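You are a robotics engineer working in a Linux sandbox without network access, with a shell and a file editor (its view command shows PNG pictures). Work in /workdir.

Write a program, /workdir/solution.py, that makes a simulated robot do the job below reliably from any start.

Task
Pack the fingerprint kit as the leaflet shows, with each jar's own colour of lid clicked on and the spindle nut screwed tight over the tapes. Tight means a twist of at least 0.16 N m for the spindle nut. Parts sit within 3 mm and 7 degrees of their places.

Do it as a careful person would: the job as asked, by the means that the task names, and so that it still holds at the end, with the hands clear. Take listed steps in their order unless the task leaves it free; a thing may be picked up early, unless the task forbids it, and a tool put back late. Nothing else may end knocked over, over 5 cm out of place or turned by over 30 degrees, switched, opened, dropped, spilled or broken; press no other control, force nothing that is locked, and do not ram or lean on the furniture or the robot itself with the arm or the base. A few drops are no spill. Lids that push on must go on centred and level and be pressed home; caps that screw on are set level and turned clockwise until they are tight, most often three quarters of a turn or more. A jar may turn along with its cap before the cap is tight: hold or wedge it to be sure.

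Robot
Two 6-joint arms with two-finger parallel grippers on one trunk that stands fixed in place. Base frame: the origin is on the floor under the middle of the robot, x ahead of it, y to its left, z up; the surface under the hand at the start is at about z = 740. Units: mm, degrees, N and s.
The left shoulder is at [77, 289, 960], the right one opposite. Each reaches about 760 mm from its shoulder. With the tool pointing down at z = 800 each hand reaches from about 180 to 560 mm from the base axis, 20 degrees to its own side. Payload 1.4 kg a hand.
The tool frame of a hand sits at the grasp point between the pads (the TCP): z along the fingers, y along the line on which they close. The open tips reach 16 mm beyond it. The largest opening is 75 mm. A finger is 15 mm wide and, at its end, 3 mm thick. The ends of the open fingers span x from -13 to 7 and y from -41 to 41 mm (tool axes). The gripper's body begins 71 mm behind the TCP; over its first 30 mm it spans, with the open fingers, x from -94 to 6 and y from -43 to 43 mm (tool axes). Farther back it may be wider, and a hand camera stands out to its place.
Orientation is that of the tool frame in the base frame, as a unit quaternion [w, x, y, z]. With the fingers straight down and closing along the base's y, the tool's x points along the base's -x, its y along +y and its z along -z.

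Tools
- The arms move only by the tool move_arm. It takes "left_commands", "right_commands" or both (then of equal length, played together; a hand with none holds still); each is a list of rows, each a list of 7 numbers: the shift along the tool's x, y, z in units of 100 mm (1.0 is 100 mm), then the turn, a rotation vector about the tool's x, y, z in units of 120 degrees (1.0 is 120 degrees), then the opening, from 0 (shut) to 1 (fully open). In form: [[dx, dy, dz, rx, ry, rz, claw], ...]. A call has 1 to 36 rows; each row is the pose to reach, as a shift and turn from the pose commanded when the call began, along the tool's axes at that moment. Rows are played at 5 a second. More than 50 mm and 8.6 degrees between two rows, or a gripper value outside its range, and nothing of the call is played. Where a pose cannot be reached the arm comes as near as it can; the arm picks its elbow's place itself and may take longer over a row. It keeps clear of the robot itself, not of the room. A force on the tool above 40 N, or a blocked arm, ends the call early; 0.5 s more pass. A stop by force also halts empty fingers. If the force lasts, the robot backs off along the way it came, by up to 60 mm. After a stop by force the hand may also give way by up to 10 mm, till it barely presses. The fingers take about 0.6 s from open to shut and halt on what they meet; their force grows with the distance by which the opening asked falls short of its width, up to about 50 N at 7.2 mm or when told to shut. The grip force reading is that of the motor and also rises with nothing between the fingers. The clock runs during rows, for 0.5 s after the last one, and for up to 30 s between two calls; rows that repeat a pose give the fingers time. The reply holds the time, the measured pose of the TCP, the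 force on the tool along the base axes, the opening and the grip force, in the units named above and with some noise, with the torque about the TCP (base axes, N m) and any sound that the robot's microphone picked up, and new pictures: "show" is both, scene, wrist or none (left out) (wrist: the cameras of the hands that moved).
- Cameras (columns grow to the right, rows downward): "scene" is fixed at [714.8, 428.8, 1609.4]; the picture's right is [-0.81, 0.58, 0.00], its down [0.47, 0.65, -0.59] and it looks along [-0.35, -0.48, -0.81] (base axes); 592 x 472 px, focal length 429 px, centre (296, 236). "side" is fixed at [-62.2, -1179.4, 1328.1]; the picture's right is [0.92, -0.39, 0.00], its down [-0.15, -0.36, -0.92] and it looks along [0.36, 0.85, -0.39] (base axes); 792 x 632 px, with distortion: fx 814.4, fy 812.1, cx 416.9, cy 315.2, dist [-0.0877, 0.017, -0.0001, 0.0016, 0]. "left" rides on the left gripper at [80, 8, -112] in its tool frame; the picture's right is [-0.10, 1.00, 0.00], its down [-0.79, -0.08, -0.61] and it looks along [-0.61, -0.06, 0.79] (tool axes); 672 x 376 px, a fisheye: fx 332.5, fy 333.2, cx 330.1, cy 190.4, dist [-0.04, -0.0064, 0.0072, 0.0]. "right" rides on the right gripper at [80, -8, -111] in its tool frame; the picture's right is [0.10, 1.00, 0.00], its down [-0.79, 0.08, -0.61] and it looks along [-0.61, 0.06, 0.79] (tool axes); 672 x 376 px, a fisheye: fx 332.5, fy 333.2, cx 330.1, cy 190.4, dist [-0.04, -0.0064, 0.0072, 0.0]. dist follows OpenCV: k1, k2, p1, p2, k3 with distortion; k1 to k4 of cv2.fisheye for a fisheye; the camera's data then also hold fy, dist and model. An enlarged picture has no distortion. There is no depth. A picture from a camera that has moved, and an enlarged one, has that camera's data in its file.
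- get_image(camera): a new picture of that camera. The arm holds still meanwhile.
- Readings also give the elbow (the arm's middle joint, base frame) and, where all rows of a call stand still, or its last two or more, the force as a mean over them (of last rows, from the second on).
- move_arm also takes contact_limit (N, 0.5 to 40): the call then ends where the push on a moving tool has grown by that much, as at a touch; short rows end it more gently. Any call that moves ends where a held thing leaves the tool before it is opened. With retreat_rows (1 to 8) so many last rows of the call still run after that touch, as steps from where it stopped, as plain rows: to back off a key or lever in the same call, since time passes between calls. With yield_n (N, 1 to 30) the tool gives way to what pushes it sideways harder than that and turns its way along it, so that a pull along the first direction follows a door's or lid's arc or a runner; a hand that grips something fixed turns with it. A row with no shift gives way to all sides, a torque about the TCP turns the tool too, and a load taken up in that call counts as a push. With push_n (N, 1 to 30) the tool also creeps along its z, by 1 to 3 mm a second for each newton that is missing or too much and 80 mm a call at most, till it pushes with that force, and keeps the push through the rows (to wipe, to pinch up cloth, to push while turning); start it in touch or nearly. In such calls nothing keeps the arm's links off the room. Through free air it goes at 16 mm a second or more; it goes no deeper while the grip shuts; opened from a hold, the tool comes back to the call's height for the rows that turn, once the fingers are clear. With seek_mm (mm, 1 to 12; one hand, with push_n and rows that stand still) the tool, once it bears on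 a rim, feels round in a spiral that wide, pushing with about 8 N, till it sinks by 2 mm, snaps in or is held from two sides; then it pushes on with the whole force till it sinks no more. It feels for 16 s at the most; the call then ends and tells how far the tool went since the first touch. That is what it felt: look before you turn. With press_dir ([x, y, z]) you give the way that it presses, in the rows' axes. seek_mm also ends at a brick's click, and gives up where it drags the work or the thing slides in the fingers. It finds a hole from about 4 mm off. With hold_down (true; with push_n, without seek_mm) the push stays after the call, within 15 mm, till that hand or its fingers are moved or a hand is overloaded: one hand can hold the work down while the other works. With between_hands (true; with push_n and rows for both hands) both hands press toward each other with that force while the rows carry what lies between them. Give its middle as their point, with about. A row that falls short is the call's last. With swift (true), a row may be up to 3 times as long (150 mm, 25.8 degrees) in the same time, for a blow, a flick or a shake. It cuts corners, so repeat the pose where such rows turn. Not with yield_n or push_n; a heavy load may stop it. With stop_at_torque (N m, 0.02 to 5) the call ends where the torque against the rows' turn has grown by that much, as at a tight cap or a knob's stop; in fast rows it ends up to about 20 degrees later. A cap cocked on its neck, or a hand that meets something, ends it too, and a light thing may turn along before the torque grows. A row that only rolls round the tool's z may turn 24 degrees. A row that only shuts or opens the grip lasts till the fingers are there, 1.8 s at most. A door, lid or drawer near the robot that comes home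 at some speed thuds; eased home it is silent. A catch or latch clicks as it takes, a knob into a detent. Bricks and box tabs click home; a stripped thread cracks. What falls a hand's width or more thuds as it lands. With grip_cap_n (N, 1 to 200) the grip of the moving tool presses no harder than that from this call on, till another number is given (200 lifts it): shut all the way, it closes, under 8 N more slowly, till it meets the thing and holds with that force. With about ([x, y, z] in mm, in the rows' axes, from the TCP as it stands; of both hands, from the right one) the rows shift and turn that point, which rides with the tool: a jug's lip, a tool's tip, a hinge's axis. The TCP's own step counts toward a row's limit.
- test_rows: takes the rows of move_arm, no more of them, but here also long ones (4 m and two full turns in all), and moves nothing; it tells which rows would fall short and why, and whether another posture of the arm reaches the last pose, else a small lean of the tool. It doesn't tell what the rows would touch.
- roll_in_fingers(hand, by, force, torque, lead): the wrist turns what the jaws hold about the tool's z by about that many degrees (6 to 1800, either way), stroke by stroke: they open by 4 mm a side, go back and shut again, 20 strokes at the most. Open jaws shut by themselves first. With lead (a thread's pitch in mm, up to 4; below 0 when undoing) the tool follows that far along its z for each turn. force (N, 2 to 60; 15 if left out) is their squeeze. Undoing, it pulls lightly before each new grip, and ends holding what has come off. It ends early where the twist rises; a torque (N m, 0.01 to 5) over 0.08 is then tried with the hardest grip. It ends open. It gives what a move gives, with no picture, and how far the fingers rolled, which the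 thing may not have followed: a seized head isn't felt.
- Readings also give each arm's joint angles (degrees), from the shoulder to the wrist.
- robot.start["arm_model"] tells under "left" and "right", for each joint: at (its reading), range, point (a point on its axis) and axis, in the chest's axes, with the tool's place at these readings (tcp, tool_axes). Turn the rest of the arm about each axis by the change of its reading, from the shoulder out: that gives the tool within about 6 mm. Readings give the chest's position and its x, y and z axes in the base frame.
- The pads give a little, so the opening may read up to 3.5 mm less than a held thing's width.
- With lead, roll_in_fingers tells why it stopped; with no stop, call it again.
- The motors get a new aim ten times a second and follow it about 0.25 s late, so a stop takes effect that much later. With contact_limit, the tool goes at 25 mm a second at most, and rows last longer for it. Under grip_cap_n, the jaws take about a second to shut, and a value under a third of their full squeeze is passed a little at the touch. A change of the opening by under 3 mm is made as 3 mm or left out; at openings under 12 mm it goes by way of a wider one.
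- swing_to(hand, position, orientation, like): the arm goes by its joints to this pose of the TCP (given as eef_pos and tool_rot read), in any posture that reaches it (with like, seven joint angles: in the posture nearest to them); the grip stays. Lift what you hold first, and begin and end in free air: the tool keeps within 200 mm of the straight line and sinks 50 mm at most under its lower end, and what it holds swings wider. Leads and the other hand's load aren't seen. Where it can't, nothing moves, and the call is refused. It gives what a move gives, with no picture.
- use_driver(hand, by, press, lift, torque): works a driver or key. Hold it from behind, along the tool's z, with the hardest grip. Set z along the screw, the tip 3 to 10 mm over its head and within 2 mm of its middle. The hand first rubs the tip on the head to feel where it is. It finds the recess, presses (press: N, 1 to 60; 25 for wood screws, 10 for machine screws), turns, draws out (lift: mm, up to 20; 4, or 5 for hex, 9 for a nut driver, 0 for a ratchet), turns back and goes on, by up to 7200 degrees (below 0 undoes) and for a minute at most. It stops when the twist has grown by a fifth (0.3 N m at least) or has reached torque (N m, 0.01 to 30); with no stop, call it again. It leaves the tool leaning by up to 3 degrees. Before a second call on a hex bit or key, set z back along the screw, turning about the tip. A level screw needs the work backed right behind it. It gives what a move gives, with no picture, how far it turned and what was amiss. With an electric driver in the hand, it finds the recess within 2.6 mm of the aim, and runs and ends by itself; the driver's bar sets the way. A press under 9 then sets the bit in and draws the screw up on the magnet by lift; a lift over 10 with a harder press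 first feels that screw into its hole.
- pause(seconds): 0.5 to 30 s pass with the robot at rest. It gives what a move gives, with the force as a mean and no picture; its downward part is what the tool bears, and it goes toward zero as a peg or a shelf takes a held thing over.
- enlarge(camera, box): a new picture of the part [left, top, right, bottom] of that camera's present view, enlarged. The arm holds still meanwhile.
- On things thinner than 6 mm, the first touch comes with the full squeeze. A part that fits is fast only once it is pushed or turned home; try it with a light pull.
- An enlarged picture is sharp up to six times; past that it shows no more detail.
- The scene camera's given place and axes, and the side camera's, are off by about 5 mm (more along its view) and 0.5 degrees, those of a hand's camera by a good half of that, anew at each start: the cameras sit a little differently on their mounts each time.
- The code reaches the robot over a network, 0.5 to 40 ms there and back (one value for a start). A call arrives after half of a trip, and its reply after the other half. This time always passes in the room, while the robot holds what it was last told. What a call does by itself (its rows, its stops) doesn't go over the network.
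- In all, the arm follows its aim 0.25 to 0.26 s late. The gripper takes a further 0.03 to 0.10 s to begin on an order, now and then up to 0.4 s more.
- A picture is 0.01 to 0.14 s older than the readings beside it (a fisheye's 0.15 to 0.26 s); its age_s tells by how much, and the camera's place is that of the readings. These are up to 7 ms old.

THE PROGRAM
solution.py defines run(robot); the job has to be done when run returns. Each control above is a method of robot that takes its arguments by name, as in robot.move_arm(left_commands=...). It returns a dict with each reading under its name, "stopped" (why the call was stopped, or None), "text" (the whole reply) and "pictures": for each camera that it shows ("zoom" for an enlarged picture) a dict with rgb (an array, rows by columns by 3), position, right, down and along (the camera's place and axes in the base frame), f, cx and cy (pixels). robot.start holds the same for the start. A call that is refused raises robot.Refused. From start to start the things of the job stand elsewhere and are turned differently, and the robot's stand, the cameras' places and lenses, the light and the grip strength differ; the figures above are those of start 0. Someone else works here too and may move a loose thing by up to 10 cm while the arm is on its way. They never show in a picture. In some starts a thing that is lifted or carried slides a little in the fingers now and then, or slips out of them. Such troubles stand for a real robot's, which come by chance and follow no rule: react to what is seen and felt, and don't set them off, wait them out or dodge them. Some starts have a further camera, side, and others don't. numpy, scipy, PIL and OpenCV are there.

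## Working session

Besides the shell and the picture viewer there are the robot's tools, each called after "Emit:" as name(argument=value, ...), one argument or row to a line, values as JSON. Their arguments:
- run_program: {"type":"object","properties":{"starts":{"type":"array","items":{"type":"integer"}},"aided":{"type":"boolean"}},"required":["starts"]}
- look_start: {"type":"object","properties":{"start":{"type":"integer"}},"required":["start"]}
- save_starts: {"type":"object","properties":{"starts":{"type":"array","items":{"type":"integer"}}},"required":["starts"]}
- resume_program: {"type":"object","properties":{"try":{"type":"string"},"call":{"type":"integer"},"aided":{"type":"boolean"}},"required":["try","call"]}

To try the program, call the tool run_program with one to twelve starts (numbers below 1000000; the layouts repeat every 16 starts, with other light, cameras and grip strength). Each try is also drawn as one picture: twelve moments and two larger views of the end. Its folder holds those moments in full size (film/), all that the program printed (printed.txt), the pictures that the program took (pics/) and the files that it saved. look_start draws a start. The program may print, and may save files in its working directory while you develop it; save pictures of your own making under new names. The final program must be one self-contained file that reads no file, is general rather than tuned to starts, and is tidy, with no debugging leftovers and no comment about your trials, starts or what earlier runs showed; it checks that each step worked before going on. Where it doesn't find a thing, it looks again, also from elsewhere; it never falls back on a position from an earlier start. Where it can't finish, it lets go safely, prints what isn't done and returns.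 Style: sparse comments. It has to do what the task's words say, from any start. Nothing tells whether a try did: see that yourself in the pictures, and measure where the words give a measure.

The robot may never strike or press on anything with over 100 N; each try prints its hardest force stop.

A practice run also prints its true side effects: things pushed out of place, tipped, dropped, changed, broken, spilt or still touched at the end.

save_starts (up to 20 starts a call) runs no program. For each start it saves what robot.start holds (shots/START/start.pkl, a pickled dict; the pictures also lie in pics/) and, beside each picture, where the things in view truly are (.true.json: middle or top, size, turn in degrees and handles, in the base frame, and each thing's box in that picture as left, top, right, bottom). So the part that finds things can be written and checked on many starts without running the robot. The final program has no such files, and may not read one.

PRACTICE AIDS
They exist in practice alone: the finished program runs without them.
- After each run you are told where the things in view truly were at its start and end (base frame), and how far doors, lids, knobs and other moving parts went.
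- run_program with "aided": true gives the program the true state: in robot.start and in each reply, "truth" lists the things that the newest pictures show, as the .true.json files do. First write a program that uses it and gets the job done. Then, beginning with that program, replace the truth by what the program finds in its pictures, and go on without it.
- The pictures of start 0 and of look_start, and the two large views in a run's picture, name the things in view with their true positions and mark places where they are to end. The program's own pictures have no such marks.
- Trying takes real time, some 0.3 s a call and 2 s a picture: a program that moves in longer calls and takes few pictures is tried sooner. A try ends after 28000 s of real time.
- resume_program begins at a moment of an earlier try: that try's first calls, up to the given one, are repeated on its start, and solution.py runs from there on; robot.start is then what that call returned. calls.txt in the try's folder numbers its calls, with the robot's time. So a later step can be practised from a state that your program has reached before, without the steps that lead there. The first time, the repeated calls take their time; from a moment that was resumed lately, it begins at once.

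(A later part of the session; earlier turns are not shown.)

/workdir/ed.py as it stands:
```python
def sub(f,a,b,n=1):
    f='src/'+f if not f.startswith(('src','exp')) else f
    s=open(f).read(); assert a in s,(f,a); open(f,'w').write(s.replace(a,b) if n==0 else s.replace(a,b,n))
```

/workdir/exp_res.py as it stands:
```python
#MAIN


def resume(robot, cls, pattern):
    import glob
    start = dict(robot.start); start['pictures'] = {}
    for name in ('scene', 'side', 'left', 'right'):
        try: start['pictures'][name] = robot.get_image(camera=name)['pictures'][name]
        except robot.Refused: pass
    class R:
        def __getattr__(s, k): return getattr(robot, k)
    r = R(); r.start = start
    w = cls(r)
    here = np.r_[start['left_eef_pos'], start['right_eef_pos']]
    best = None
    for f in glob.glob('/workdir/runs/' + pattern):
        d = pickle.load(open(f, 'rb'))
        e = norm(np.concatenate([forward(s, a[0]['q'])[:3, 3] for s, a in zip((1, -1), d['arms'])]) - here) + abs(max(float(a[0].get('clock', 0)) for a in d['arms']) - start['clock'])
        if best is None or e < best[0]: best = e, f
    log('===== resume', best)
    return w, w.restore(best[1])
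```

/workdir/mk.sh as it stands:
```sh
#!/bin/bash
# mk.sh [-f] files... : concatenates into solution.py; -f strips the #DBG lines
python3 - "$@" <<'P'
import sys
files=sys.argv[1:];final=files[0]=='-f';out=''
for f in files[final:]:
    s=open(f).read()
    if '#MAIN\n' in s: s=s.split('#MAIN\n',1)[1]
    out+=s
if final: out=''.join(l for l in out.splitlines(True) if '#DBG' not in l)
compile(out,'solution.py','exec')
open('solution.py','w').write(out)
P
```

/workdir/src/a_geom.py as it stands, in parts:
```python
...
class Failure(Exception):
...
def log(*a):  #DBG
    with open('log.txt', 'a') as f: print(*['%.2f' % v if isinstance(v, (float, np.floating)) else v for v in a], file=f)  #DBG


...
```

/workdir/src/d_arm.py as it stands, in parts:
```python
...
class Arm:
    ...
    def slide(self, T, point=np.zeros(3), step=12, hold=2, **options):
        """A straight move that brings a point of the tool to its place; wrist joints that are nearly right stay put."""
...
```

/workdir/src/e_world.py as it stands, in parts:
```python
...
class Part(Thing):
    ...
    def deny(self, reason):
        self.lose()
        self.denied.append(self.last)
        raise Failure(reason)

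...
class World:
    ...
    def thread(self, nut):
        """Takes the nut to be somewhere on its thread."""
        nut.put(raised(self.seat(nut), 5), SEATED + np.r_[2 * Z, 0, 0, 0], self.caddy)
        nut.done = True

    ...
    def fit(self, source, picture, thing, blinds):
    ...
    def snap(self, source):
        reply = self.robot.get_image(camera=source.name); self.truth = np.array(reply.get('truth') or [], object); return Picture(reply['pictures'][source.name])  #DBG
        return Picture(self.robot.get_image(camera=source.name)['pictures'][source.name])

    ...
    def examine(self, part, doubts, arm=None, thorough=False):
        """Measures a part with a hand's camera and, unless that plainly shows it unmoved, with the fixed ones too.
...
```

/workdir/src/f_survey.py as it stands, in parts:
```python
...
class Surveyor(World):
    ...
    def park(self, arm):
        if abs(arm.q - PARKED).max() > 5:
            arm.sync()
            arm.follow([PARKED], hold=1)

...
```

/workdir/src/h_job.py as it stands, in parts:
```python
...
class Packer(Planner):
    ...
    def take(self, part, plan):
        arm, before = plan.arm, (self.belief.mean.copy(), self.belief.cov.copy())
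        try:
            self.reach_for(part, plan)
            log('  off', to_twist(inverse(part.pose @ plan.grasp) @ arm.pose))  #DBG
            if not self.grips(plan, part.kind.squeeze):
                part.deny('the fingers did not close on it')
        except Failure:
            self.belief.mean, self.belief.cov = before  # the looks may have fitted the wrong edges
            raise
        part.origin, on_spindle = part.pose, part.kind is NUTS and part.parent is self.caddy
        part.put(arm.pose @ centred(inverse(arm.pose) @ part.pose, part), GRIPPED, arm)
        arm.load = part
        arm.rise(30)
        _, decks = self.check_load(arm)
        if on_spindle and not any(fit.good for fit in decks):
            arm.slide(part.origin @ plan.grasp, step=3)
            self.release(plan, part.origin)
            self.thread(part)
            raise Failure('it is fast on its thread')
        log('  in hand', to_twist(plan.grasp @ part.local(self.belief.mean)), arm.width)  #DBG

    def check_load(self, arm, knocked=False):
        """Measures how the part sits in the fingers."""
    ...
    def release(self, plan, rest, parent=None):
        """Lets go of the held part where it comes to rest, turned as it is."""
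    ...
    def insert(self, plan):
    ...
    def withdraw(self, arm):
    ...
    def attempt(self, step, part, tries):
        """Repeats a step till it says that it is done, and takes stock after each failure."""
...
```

```bash
cd /workdir && cat calls.py && for s in 213 215 223; do python3 calls.py 076_start$s; done; ls runs | tail -30; df -h /workdir | tail -1
```

```text
import sys,pickle,glob,re
d='runs/'+sys.argv[1]
calls=[l.split() for l in open(d+'/calls.txt')]
shot=0
for l in open(d+'/log.txt'):
    if l.startswith('   shot'): shot=int(l.split()[1])
    if l.startswith(('=====','FAILURE')):
        try: s=pickle.load(open(d+'/d%03d.pkl'%shot,'rb'))
        except Exception: continue
        t=max(float(a[0]['clock']) for a in s['arms'])
        c=[c for c in calls if c[3] in('move_arm','swing_to') and abs(float(c[1])-t)<0.11]
        print(l.strip()[:50].ljust(50),'d%03d'%shot,t,c[:1])
===== white jar 43.10                              d044 150.5 [['79', '150.5', 's', 'move_arm']]
===== red jar 50.43                                d054 202.2 [['111', '202.2', 's', 'move_arm']]
===== black lid 58.36                              d060 244.7 [['136', '244.7', 's', 'move_arm']]
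===== white lid 74.05                              d067 295.1 [['161', '295.1', 's', 'move_arm']]
===== red lid 76.53                                d072 337.0 [['184', '337.0', 's', 'move_arm']]
===== white cards 84.82                            d081 390.7 [['217', '390.7', 's', 'move_arm']]
===== black cards 89.30                            d089 434.1 [['246', '434.1', 's', 'move_arm']]
===== ink box 94.36                                d099 478.5 [['276', '478.5', 's', 'move_arm']]
===== lower tape 105.90                            d117 559.6 [['329', '559.6', 's', 'move_arm']]
===== upper tape 109.71                            d123 605.2 [['359', '605.2', 's', 'move_arm']]
===== spindle nut 113.74                           d129 645.8 [['382', '645.8', 's', 'move_arm']]
===== torch 126.54                                 d153 972.1 [['506', '972.1', 's', 'move_arm']]
===== loupe 130.05                                 d159 1009.1 [['528', '1009.1', 's', 'move_arm']]
===== outer brush 135.56                           d171 1052.4 [['562', '1052.4', 's', 'move_arm']]
===== inner brush 141.43                           d183 1093.0 [['591', '1093.0', 's', 'move_arm']]
===== wand 148.67                                  d193 1133.4 [['619', '1133.4', 's', 'move_arm']]
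===== white jar 36.61                              d040 144.2 [['75', '144.2', 's', 'move_arm']]
===== red jar 41.68                                d046 176.3 [['97', '176.3', 's', 'move_arm']]
===== black lid 49.90                              d056 214.4 [['122', '214.4', 's', 'move_arm']]
===== white lid 55.02                              d063 263.4 [['149', '263.4', 's', 'move_arm']]
===== red lid 58.48                                d068 306.9 [['174', '306.9', 's', 'move_arm']]
===== white cards 61.82                            d073 342.9 [['195', '342.9', 's', 'move_arm']]
===== black cards 64.53                            d081 381.1 [['219', '381.1', 's', 'move_arm']]
===== ink box 67.09                                d087 417.0 [['243', '417.0', 's', 'move_arm']]
===== lower tape 69.04                             d093 447.9 [['264', '447.9', 's', 'move_arm']]
===== upper tape 72.97                             d101 486.8 [['287', '486.8', 's', 'move_arm']]
===== spindle nut 77.03                            d107 525.6 [['308', '525.6', 's', 'move_arm']]
===== torch 89.27                                  d128 806.6 [['403', '806.6', 's', 'move_arm']]
===== loupe 92.71                                  d136 856.5 [['437', '856.5', 's', 'move_arm']]
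===== outer brush 98.56                            d148 902.6 [['471', '902.6', 's', 'move_arm']]
===== inner brush 107.31                           d166 955.8 [['511', '955.8', 's', 'move_arm']]
===== wand 112.88                                  d176 989.8 [['536', '989.8', 's', 'move_arm']]
===== white jar 37.60                              d040 138.4 [['70', '138.4', 's', 'move_arm']]
===== red jar 42.58                                d046 174.1 [['94', '174.1', 's', 'move_arm']]
===== black lid 47.46                              d052 213.9 [['121', '213.9', 's', 'move_arm']]
===== white lid 57.60                              d065 286.9 [['171', '286.9', 's', 'move_arm']]
===== red lid 60.72                                d070 325.2 [['197', '325.2', 's', 'move_arm']]
===== white cards 67.00                            d081 372.8 [['230', '372.8', 's', 'move_arm']]
===== black cards 70.33                            d087 414.0 [['251', '414.0', 's', 'move_arm']]
===== ink box 72.72                                d093 455.0 [['274', '455.0', 's', 'move_arm']]
FAILURE ink box the fingers did not close on it    d099 476.6 [['289', '476.6', 's', 'move_arm']]
===== lower tape 145.94                            d153 696.6 [['407', '696.6', 's', 'move_arm']]
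===== upper tape 150.09                            d159 738.3 [['431', '738.3', 's', 'move_arm']]
===== spindle nut 154.50                           d165 775.6 [['452', '775.6', 's', 'move_arm']]
===== torch 185.10                                 d196 1090.8 [['569', '1090.8', 's', 'move_arm']]
===== loupe 188.84                                 d202 1124.8 [['589', '1124.8', 's', 'move_arm']]
===== outer brush 195.61                           d212 1160.3 [['614', '1160.3', 's', 'move_arm']]
===== inner brush 205.62                           d224 1215.7 [['651', '1215.7', 's', 'move_arm']]
===== wand 212.18                                  d230 1253.2 [['673', '1253.2', 's', 'move_arm']]
070_start144
071_start144
072_start210
073_start144
074_start144
075_start144
076_start213
076_start214
076_start215
076_start216
076_start217
076_start218
076_start219
076_start220
076_start221
076_start222
076_start223
076_start224
078_start225
078_start226
078_start227
078_start228
078_start229
078_start230
078_start231
078_start232
078_start233
078_start234
078_start235
078_start236
/dev/vda        252G   14G   68G  17% /
```

```bash
cd /workdir && cat > exp_thread.py <<'E'
#MAIN


def told(packer, what):
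    packer.snap(packer.cameras[0])
    print(what, [(t['name'], t['centre'], t['tilt']) for t in packer.truth if 'caddy' in t['name'] or 'tape' in t['name']], packer.parts['spindle nut'].done)
    log('STEP', what)


def run(robot):
    packer, _ = resume(robot, Packer, '076_start*/d*.pkl')
    packer.unsure = False
    nut = packer.parts['spindle nut']
    plan = packer.plan(nut)
    packer.way, packer.setbacks = plan, 1
    told(packer, 'before')
    packer.take(nut, plan)
    packer.insert(plan)
    told(packer, 'inserted')
    nut.done = False
    packer.attempt(packer.pack, nut, 1)
    told(packer, 'after guard')
    try: nut.deny('test')
    except Failure: packer.unsure = True
    print('packed', packer.attempt(packer.pack, nut, 4))
    told(packer, 'end')
    for arm in packer.arms:
        packer.withdraw(arm); packer.park(arm)
E
./mk.sh src/[a-h]*.py exp_res.py exp_thread.py
```

```text
(no output)
```

Emit:
resume_program(
  try="076_start215",
  call=308,
  aided=true,
)

```text
start 215: the program ran to its end; ended at 685 s after 92 calls; force stops 0; side effects: fk nut is still touched; picture: runs/079_start215/film.png
truly, at the start (base frame, mm): kit caddy middle [375.0, -84.0, 788.0], turned 97.0 degrees; powder jar middle [631.0, 214.0, 763.0], turned 151.0 degrees; powder jar middle [571.0, 30.0, 763.0], turned 86.0 degrees; powder jar middle [357.0, 137.0, 763.0], turned 109.0 degrees; powder brush middle [446.0, 255.0, 813.0], turned -87.0 degrees; powder brush middle [452.0, 151.0, 813.0], turned -87.0 degrees; magnetic wand middle [449.0, 203.0, 797.0], turned -87.0 degrees; card pack middle [487.0, -380.0, 781.0], turned -110.0 degrees; card pack middle [471.0, -425.0, 781.0], turned -110.0 degrees; ink box middle [503.0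, -334.0, 781.0], turned -110.0 degrees; ultraviolet torch middle [608.0, -523.0, 783.0], turned 38.0 degrees; brass loupe middle [430.0, -515.0, 762.0], turned 173.0 degrees; lifting tape roll middle [353.0, -359.0, 752.0], turned -94.0 degrees; lifting tape roll middle [255.0, -321.0, 752.0], turned 133.0 degrees; jar lid middle [252.0, 152.0, 747.0], turned -136.0 degrees; jar lid middle [312.0, 370.0, 747.0], turned 52.0 degrees
truly, at the end (base frame, mm): kit caddy middle [245.0, 398.0, 903.0], turned 169.0 degrees; powder jar middle [332.0, 413.0, 803.0], turned -161.0 degrees; powder jar middle [281.0, 422.0, 842.0], turned 138.0 degrees; powder jar middle [230.0, 432.0, 882.0], turned 86.0 degrees; powder brush middle [458.0, 487.0, 813.0], turned -105.0 degrees; powder brush middle [442.0, 394.0, 813.0], turned -118.0 degrees; magnetic wand middle [454.0, 441.0, 797.0], turned -96.0 degrees; card pack middle [189.0, 445.0, 926.0], turned -13.0 degrees; card pack middle [160.0, 450.0, 948.0], turned -13.0 degrees; ink box middle [130.0, 456.0, 971.0], turned -13.0 degrees; ultraviolet torch middle [608.0, -523.0, 783.0], turned 38.0 degrees; brass loupe middle [430.0, -515.0, 762.0], turned 173.0 degrees; lifting tape roll middle [165.0, 386.0, 1007.0], turned 92.0 degrees; lifting tape roll middle [150.0, 379.0, 990.0], turned -67.0 degrees; jar lid middle [345.0, 419.0, 818.0], turned -27.0 degrees; jar lid middle [294.0, 429.0, 857.0], turned 59.0 degrees
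before [('kit caddy', [375.0, -84.0, 788.0], 0), ('lifting tape roll', [321.0, 34.0, 810.0], 0), ('lifting tape roll', [321.0, 34.0, 786.0], 0)] False
inserted [('kit caddy', [375.0, -84.0, 788.0], 0), ('lifting tape roll', [321.0, 34.0, 810.0], 0), ('lifting tape roll', [321.0, 34.0, 786.0], 0)] True
spindle nut: the caddy is not where it was seen
after guard [('kit caddy', [374.0, -81.0, 805.0], 6), ('lifting tape roll', [322.0, 35.0, 840.0], 6), ('lifting tape roll', [321.0, 37.0, 816.0], 6)] False
spindle nut: it is not to be seen
spindle nut: it is not to be seen
spindle nut: it is not to be seen
spindle nut: it is not to be seen
packed False
end [('kit caddy', [377.0, -80.0, 836.0], 17), ('lifting tape roll', [329.0, 29.0, 894.0], 17), ('lifting tape roll', [325.0, 35.0, 871.0], 17)] False
```

```bash
cd /workdir && sed -n '/STEP inserted/,/STEP after guard/p' runs/079_start215/log.txt | cut -c1-230
```

```text
STEP inserted
direct 1.54
plan spindle nut 1.54 left Grip(width=36, tips=4, heading=None) pitch -10.00 heading -47.16 site None q [44.74 48.57 68.11 75.76 89.58  0.57]
  travel right [ 207.03 -406.12 1050.03] via 0.00 0.00 893.32 800.00 1.72 [1. 1. 1.]
  travel left [321.2   31.9  892.95] via 0.00 0.00 892.95 800.00 1.79 [1. 1. 1.]
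      left caddy ok share 0.75 n 137 of 172 sur 2.05 [ 1.15  0.31 -0.1   0.11 -0.13  0.1 ]
    DOUBT caddy left share [0.75] [0.86] merit 14.37 18.12 [1.65 0.56 1.04 0.41 0.04 0.04]
      left white cards ok share 1.00 n 24 of 24 sur 1.34 [0.03 0.02 0.   0.16 0.06 0.03]
      left black cards NO share 0.85 n 11 of 13 sur 1.70 [ 0.11 -0.06  0.    0.06  0.02  0.07]
      left ink box ok share 0.85 n 56 of 66 sur 2.79 [-0.05  0.12  0.36 -0.01  0.06 -0.15]
      left upper tape ok share 0.78 n 61 of 57 sur 4.21 [-0.36  0.44  0.84 -0.02 -0.21  0.13]
      left spindle nut ok share 0.77 n 50 of 65 sur 1.32 [-0.42 -0.3  -0.82 -0.12 -0.67  0.  ]
   shot 113 t 582.60
    lower [-0.02  0.41 -0.05] dq [ 0.2   1.49  2.19 -3.09  0.95  0.  ] err [-0.1   0.22 -0.44  0.47 -0.35 -0.3 ]
      left caddy ok share 0.88 n 125 of 139 sur 3.42 [-0.49  1.06  0.16  0.15  0.1  -0.09]
    DOUBT caddy left share [0.88] [0.9] merit 18.53 21.53 [-0.45  1.27  0.48  0.35  0.25 -0.21]
      left white cards ok share 1.00 n 26 of 26 sur 1.15 [ 0.03 -0.03  0.07  0.09  0.03  0.01]
      left black cards NO share 0.86 n 12 of 13 sur 1.85 [ 0.11 -0.05  0.03  0.07  0.01  0.07]
      left ink box ok share 0.85 n 55 of 65 sur 2.10 [ 0.09  0.07  0.22  0.06  0.04 -0.08]
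      left upper tape ok share 0.77 n 58 of 75 sur 2.26 [-0.14  0.21  0.16 -0.1  -0.08  0.07]
      left spindle nut ok share 0.86 n 56 of 65 sur 1.25 [-0.15  0.03 -0.44  0.03 -0.17  0.01]
   shot 114 t 584.80
    lower [ 0.44  0.31 -0.49] dq [ 0.24  1.64  2.7  -4.03  0.    0.  ] err [ 0.09  0.02 -0.19  0.35  0.11  0.04]
  off [-0.15  0.48  0.47 -0.27 -0.08  0.3 ]
  gripped 34.20
      left caddy NO share 0.49 n 69 of 168 sur 5.08 [-1.02 -1.42  0.65 -0.3   0.19 -0.22]
    DOUBT caddy left share [0.49] [0.63] merit -9.60 4.60 [-1.05 -1.53 -1.1  -0.29  0.15 -0.48]
      left white cards NO share 0.70 n 14 of 20 sur 0.53 [ 0.03  0.01 -0.26 -0.05 -0.04  0.  ]
      left black cards NO share 0.17 n 2 of 12 sur 1.56 [ 0.06  0.12 -0.19  0.26  0.21 -0.02]
      left ink box NO share 0.17 n 11 of 66 sur 3.56 [ 0.34  0.15 -1.47  0.29  0.18  0.06]
      left upper tape NO share 0.40 n 23 of 83 sur 3.30 [-0.45 -0.39 -0.72  0.08 -0.03  0.  ]
      left spindle nut ok share 0.93 n 37 of 41 sur 4.97 [ 0.78  0.66  0.05  2.06 -3.16  0.  ]
    DOUBT spindle nut left share [0.93] [0.95] merit 13.21 19.61 [ 0.79  0.71 -0.11  2.62 -3.6   0.  ]
      scene caddy NO share 0.28 n 39 of 141 sur 0.21 [ 0.01 -0.    0.01  0.   -0.   -0.  ]
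      scene white cards NO share 0.57 n 34 of 60 sur 0.72 [-0.01  0.01 -0.02 -0.    0.   -0.  ]
      scene black cards NO share 0.25 n 15 of 61 sur 0.20 [-0.    0.01 -0.01  0.    0.   -0.  ]
      scene ink box NO share 0.20 n 13 of 66 sur 0.50 [-0.01  0.01 -0.02 -0.01  0.    0.  ]
      scene upper tape NO share 0.28 n 33 of 117 sur 0.39 [ 0.   -0.02 -0.05 -0.01  0.   -0.  ]
      side caddy NO share 0.24 n 24 of 98 sur 0.10 [-0.01  0.01  0.01 -0.    0.   -0.  ]
      side white cards NO share 0.21 n 11 of 52 sur 0.36 [-0.01 -0.01 -0.01 -0.01  0.01  0.  ]
      side upper tape NO share 0.29 n 28 of 95 sur 0.55 [-0.   -0.    0.06  0.02  0.    0.  ]
      left spindle nut ok share 0.93 n 37 of 41 sur 4.97 [ 0.78  0.66  0.05  2.06 -3.16  0.  ]
      scene spindle nut NO share 0.77 n 30 of 32 sur 6.16 [-0.83 -1.74 -3.29  0.27 -0.01 -0.03]
    DOUBT spindle nut left+scene+side share [0.93 0.77 0.  ] [0.95 0.79 0.  ] merit 10.54 20.97 [ 0.79  0.72 -0.11  2.63 -3.63  0.  ]
   shot 115 t 590.30
   shot 116 t 590.30
   shot 117 t 590.30
  in hand [ 0.05  0.2  -1.9   2.24 -4.11  0.35] 34.20
  bring -47.54 [44.52 43.01 76.77 67.42 89.42 -0.34]
  travel left [320.42  33.3  883.9 ] via 0.00 0.00 893.69 360.00 1.03 [0.45 0.68 0.45]
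      left caddy NO share 0.37 n 70 of 180 sur 5.13 [ 1.42  2.27 -1.32  0.41 -0.26  0.2 ]
      left white cards NO share 0.73 n 11 of 15 sur 2.65 [ 0.11  1.54  0.73  0.18 -0.09  0.07]
      left black cards NO share 0.37 n 13 of 33 sur 5.75 [-3.62  0.17 -0.76 -0.13  0.41  0.22]
      left ink box NO share 0.21 n 14 of 66 sur 0.59 [-0.09  0.26  0.2   0.06  0.03  0.  ]
      left upper tape NO share 0.42 n 43 of 89 sur 2.97 [ 1.83  0.66 -0.09  0.15 -0.32  0.01]
      left spindle nut ok share 0.62 n 26 of 42 sur 2.82 [ 0.61  0.39  0.33  0.09 -0.19  0.  ]
    DOUBT spindle nut left share [0.62] [0.98] merit 6.50 17.93 [ 2.1   1.42  2.11  4.89 -6.33 -0.03]
      scene caddy NO share 0.17 n 28 of 160 sur 0.11 [-0.  0. -0. -0.  0. -0.]
      scene white cards NO share 0.27 n 16 of 60 sur 0.20 [ 0.01  0.    0.01  0.01 -0.   -0.  ]
      scene black cards NO share 0.23 n 14 of 61 sur 0.32 [ 0.01 -0.02 -0.01 -0.02 -0.01  0.02]
      scene ink box NO share 0.21 n 14 of 66 sur 0.37 [-0.01  0.01  0.01  0.02  0.   -0.01]
      scene upper tape NO share 0.35 n 43 of 122 sur 0.60 [-0.01  0.02  0.07  0.01 -0.02 -0.  ]
      side caddy NO share 0.10 n 11 of 109 sur 0.08 [ 0.   -0.   -0.01 -0.    0.    0.  ]
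      side white cards NO share 0.12 n 8 of 64 sur 0.17 [ 0.   -0.01  0.01 -0.    0.   -0.  ]
      side black cards NO share 0.29 n 11 of 38 sur 0.48 [ 0.01 -0.    0.03 -0.    0.   -0.  ]
      side upper tape NO share 0.21 n 23 of 110 sur 0.40 [-0.   -0.02 -0.02  0.01  0.01 -0.  ]
      left spindle nut ok share 0.62 n 26 of 42 sur 2.82 [ 0.61  0.39  0.33  0.09 -0.19  0.  ]
      scene spindle nut NO share 0.57 n 17 of 36 sur 3.49 [-0.49  0.68  1.42  0.14  0.09 -0.03]
    DOUBT spindle nut left+scene+side share [0.62 0.57 0.  ] [0.98 0.88 0.  ] merit 8.44 40.52 [ 1.97  1.35  1.78  4.93 -6.47  0.05]
   shot 118 t 596.40
   shot 119 t 596.40
   shot 120 t 596.40
  align [-1.16 -2.32 35.96] 6.87 +- [0.42 0.17 0.38 0.22 0.24 0.83] force [-3.1  3.  -8.6] cams 3
  truth [('kit caddy', [374.0, -81.0, 805.0], 6), ('lifting tape roll', [322.0, 35.0, 840.0], 6), ('lifting tape roll', [320.0, 37.0, 816.0], 6)] believed [323.34  31.24 868.39] [374.87 -86.44 774.08]
FAILURE spindle nut the caddy is not where it was seen 
STEP after guard
```

```bash
cd /workdir && python3 - <<'E'
from ed import sub
sub('h_job.py', """        _, decks = self.check_load(arm)
        if on_spindle and not any(fit.good for fit in decks):
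            arm.slide(part.origin @ plan.grasp, step=3)
            self.release(plan, part.origin)
            self.thread(part)
            raise Failure('it is fast on its thread')
""", """        if on_spindle and not any(fit.good for fit in self.examine(part, [])[1]):  # the caddy has come along
            arm.slide(part.origin @ plan.grasp, step=3)
            self.release(plan, part.origin)
            self.thread(part)
            raise Failure('it is fast on its thread')
        self.check_load(arm)
""")
E
sed -i "s/    try: nut.deny('test')/    if packer.carrier: return\n    try: nut.deny('test')/" exp_thread.py && ./mk.sh src/[a-h]*.py exp_res.py exp_thread.py
```

```text
(no output)
```

Emit:
resume_program(
  try="076_start215",
  call=308,
  aided=true,
)

```text
start 215: the program ran to its end; ended at 920 s after 174 calls; force stops 0; side effects: none; picture: runs/080_start215/film.png
truly, at the start (base frame, mm): kit caddy middle [375.0, -84.0, 788.0], turned 97.0 degrees; powder jar middle [631.0, 214.0, 763.0], turned 151.0 degrees; powder jar middle [571.0, 30.0, 763.0], turned 86.0 degrees; powder jar middle [357.0, 137.0, 763.0], turned 109.0 degrees; powder brush middle [446.0, 255.0, 813.0], turned -87.0 degrees; powder brush middle [452.0, 151.0, 813.0], turned -87.0 degrees; magnetic wand middle [449.0, 203.0, 797.0], turned -87.0 degrees; card pack middle [487.0, -380.0, 781.0], turned -110.0 degrees; card pack middle [471.0, -425.0, 781.0], turned -110.0 degrees; ink box middle [503.0, -334.0, 781.0], turned -110.0 degrees; ultraviolet torch middle [608.0, -523.0, 783.0], turned 38.0 degrees; brass loupe middle [430.0, -515.0, 762.0], turned 173.0 degrees; lifting tape roll middle [353.0, -359.0, 752.0], turned -94.0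 degrees; lifting tape roll middle [255.0, -321.0, 752.0], turned 133.0 degrees; jar lid middle [252.0, 152.0, 747.0], turned -136.0 degrees; jar lid middle [312.0, 370.0, 747.0], turned 52.0 degrees
truly, at the end (base frame, mm): kit caddy middle [376.0, -84.0, 788.0], turned 96.0 degrees; powder jar middle [429.0, -204.0, 775.0], turned 121.0 degrees; powder jar middle [422.0, -139.0, 775.0], turned 63.0 degrees; powder jar middle [417.0, -75.0, 775.0], turned -5.0 degrees; powder brush middle [446.0, 255.0, 813.0], turned -87.0 degrees; powder brush middle [452.0, 151.0, 813.0], turned -87.0 degrees; magnetic wand middle [449.0, 203.0, 797.0], turned -87.0 degrees; card pack middle [409.0, -14.0, 785.0], turned -84.0 degrees; card pack middle [404.0, 24.0, 785.0], turned -83.0 degrees; ink box middle [400.0, 61.0, 785.0], turned -84.0 degrees; ultraviolet torch middle [608.0, -523.0, 783.0], turned 38.0 degrees; brass loupe middle [430.0, -515.0, 762.0], turned 173.0 degrees; lifting tape roll middle [324.0, 36.0, 810.0], turned 3.0 degrees; lifting tape roll middle [323.0, 35.0, 786.0], turned -150.0 degrees; jar lid middle [429.0, -204.0, 796.0], turned -99.0 degrees; jar lid middle [422.0, -139.0, 796.0], turned -31.0 degrees
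before [('kit caddy', [375.0, -84.0, 788.0], 0), ('lifting tape roll', [321.0, 34.0, 810.0], 0), ('lifting tape roll', [321.0, 34.0, 786.0], 0)] False
inserted [('kit caddy', [375.0, -84.0, 788.0], 0), ('lifting tape roll', [321.0, 34.0, 810.0], 0), ('lifting tape roll', [321.0, 34.0, 786.0], 0)] True
spindle nut: it is fast on its thread
after guard [('kit caddy', [376.0, -84.0, 788.0], 0), ('lifting tape roll', [324.0, 36.0, 810.0], 0), ('lifting tape roll', [323.0, 35.0, 786.0], 0)] True
packed True
end [('kit caddy', [376.0, -84.0, 788.0], 0), ('lifting tape roll', [324.0, 36.0, 810.0], 0), ('lifting tape roll', [323.0, 35.0, 786.0], 0)] True
```

```bash
cd /workdir && sed -n '/STEP inserted/,$p' runs/080_start215/log.txt | grep -E 'STEP|FAILURE|found seated|stroke|gone|scene caddy|side caddy' | cut -c1-200 | head -70; cat runs/080_start215/printed.txt
```

```text
STEP inserted
      scene caddy NO share 0.15 n 20 of 133 sur 0.10 [ 0.01 -0.    0.01 -0.   -0.    0.  ]
      side caddy NO share 0.22 n 21 of 96 sur 0.08 [ 0. -0. -0. -0. -0.  0.]
FAILURE spindle nut it is fast on its thread 
STEP after guard
      scene caddy ok share 0.67 n 260 of 388 sur 0.35 [-0.   -0.   -0.01 -0.   -0.    0.  ]
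      scene caddy ok share 0.82 n 315 of 383 sur 0.09 [ 0.01 -0.01 -0.   -0.    0.    0.  ]
      side caddy NO share 0.59 n 120 of 204 sur 1.28 [-0.16  0.08 -0.    0.   -0.   -0.04]
      scene caddy ok share 0.84 n 322 of 383 sur 0.52 [-0.03 -0.01 -0.   -0.    0.   -0.03]
      scene caddy ok share 0.85 n 325 of 383 sur 0.57 [-0.02 -0.01 -0.   -0.    0.   -0.03]
      side caddy ok share 0.67 n 125 of 190 sur 1.47 [-0.01 -0.08 -0.   -0.   -0.   -0.04]
      side caddy ok share 0.68 n 138 of 204 sur 0.73 [-0.03 -0.01 -0.01  0.   -0.   -0.01]
found seated spindle nut 0.77
gone []
      scene caddy ok share 0.90 n 300 of 333 sur 0.12 [-0.  0. -0.  0. -0.  0.]
      side caddy ok share 0.75 n 129 of 171 sur 0.47 [-0.01  0.01 -0.   -0.   -0.   -0.  ]
      scene caddy ok share 0.90 n 300 of 333 sur 0.11 [-0.  0. -0.  0. -0.  0.]
      scene caddy ok share 0.93 n 310 of 333 sur 0.11 [-0.  0. -0.  0.  0.  0.]
      side caddy ok share 0.88 n 133 of 153 sur 0.43 [ 0.   -0.01 -0.   -0.    0.    0.  ]
      side caddy ok share 0.85 n 146 of 170 sur 0.21 [-0. -0. -0. -0.  0.  0.]
strokes 15.09 right pitch -0.00 heading 144.38 192.00
      scene caddy ok share 0.91 n 221 of 244 sur 0.51 [-0.01 -0.01 -0.01 -0.   -0.    0.  ]
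      side caddy ok share 0.90 n 112 of 124 sur 0.26 [-0. -0.  0.  0.  0.  0.]
      scene caddy ok share 0.91 n 220 of 241 sur 0.33 [-0.   -0.   -0.01 -0.   -0.    0.  ]
      side caddy ok share 0.90 n 110 of 122 sur 0.17 [-0. -0.  0.  0.  0.  0.]
  stroke [-0.11 -0.02  5.47] head -46.79 T [ 0.19 -0.26  0.08] w 34.60 
  stroke [-0.12 -0.02  5.21] head -46.47 T [ 0.12 -0.22  0.06] w 34.90 
  stroke [-0.11 -0.03  4.48] head -46.52 T [ 0.   -0.12  0.05] w 34.60 
  stroke [-0.1  -0.04  3.86] head -46.66 T [ 0.16 -0.23  0.08] w 34.60 
  stroke [-0.09 -0.05  3.42] head -46.84 T [-0.16  0.06  0.09] w 34.60 
      scene caddy ok share 0.92 n 196 of 214 sur 0.24 [-0.01  0.   -0.01 -0.   -0.    0.  ]
      side caddy ok share 0.91 n 105 of 115 sur 0.22 [ 0. -0.  0.  0.  0.  0.]
  stroke [-0.01  0.02  2.48] head -47.02 T [ 0.   -0.11  0.07] w 34.60 
  stroke [ 0.01 -0.04  2.01] head -46.95 T [-0.03 -0.06  0.09] w 34.90 
  stroke [-0.01 -0.03  1.45] head -46.47 T [ 0.16 -0.29  0.1 ] w 34.60 
  stroke [-0.01 -0.03  1.04] head -46.82 T [ 0.04 -0.24  0.1 ] w 34.60 
  stroke [ 0.01 -0.04  0.37] head -47.15 T [-0.25  0.15  0.06] w 34.60 
  stroke [ 0.01 -0.06 -0.1 ] head -10.73 T [-0.2  0.1  0.1] w 34.20 
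  stroke [ 0.01 -0.06 -0.35] head 143.70 T [0.   0.05 0.  ] w 34.20 
STEP end
before [('kit caddy', [375.0, -84.0, 788.0], 0), ('lifting tape roll', [321.0, 34.0, 810.0], 0), ('lifting tape roll', [321.0, 34.0, 786.0], 0)] False
inserted [('kit caddy', [375.0, -84.0, 788.0], 0), ('lifting tape roll', [321.0, 34.0, 810.0], 0), ('lifting tape roll', [321.0, 34.0, 786.0], 0)] True
spindle nut: it is fast on its thread
after guard [('kit caddy', [376.0, -84.0, 788.0], 0), ('lifting tape roll', [324.0, 36.0, 810.0], 0), ('lifting tape roll', [323.0, 35.0, 786.0], 0)] True
packed True
end [('kit caddy', [376.0, -84.0, 788.0], 0), ('lifting tape roll', [324.0, 36.0, 810.0], 0), ('lifting tape roll', [323.0, 35.0, 786.0], 0)] True
```

```bash
cd /workdir && ./mk.sh -f src/[a-h]*.py && python3 lint.py; awk 'length>135' solution.py | wc -l; wc -l solution.py; cp solution.py old/final_081.py; cp -r src old/src_081
```

```text
unused: {'run': [1875], 'WOOD': [553]}
camera 574 {'picture', 'x'}
camera 763 {'picture'}
undefined: set()
[]
0
1886 solution.py
```

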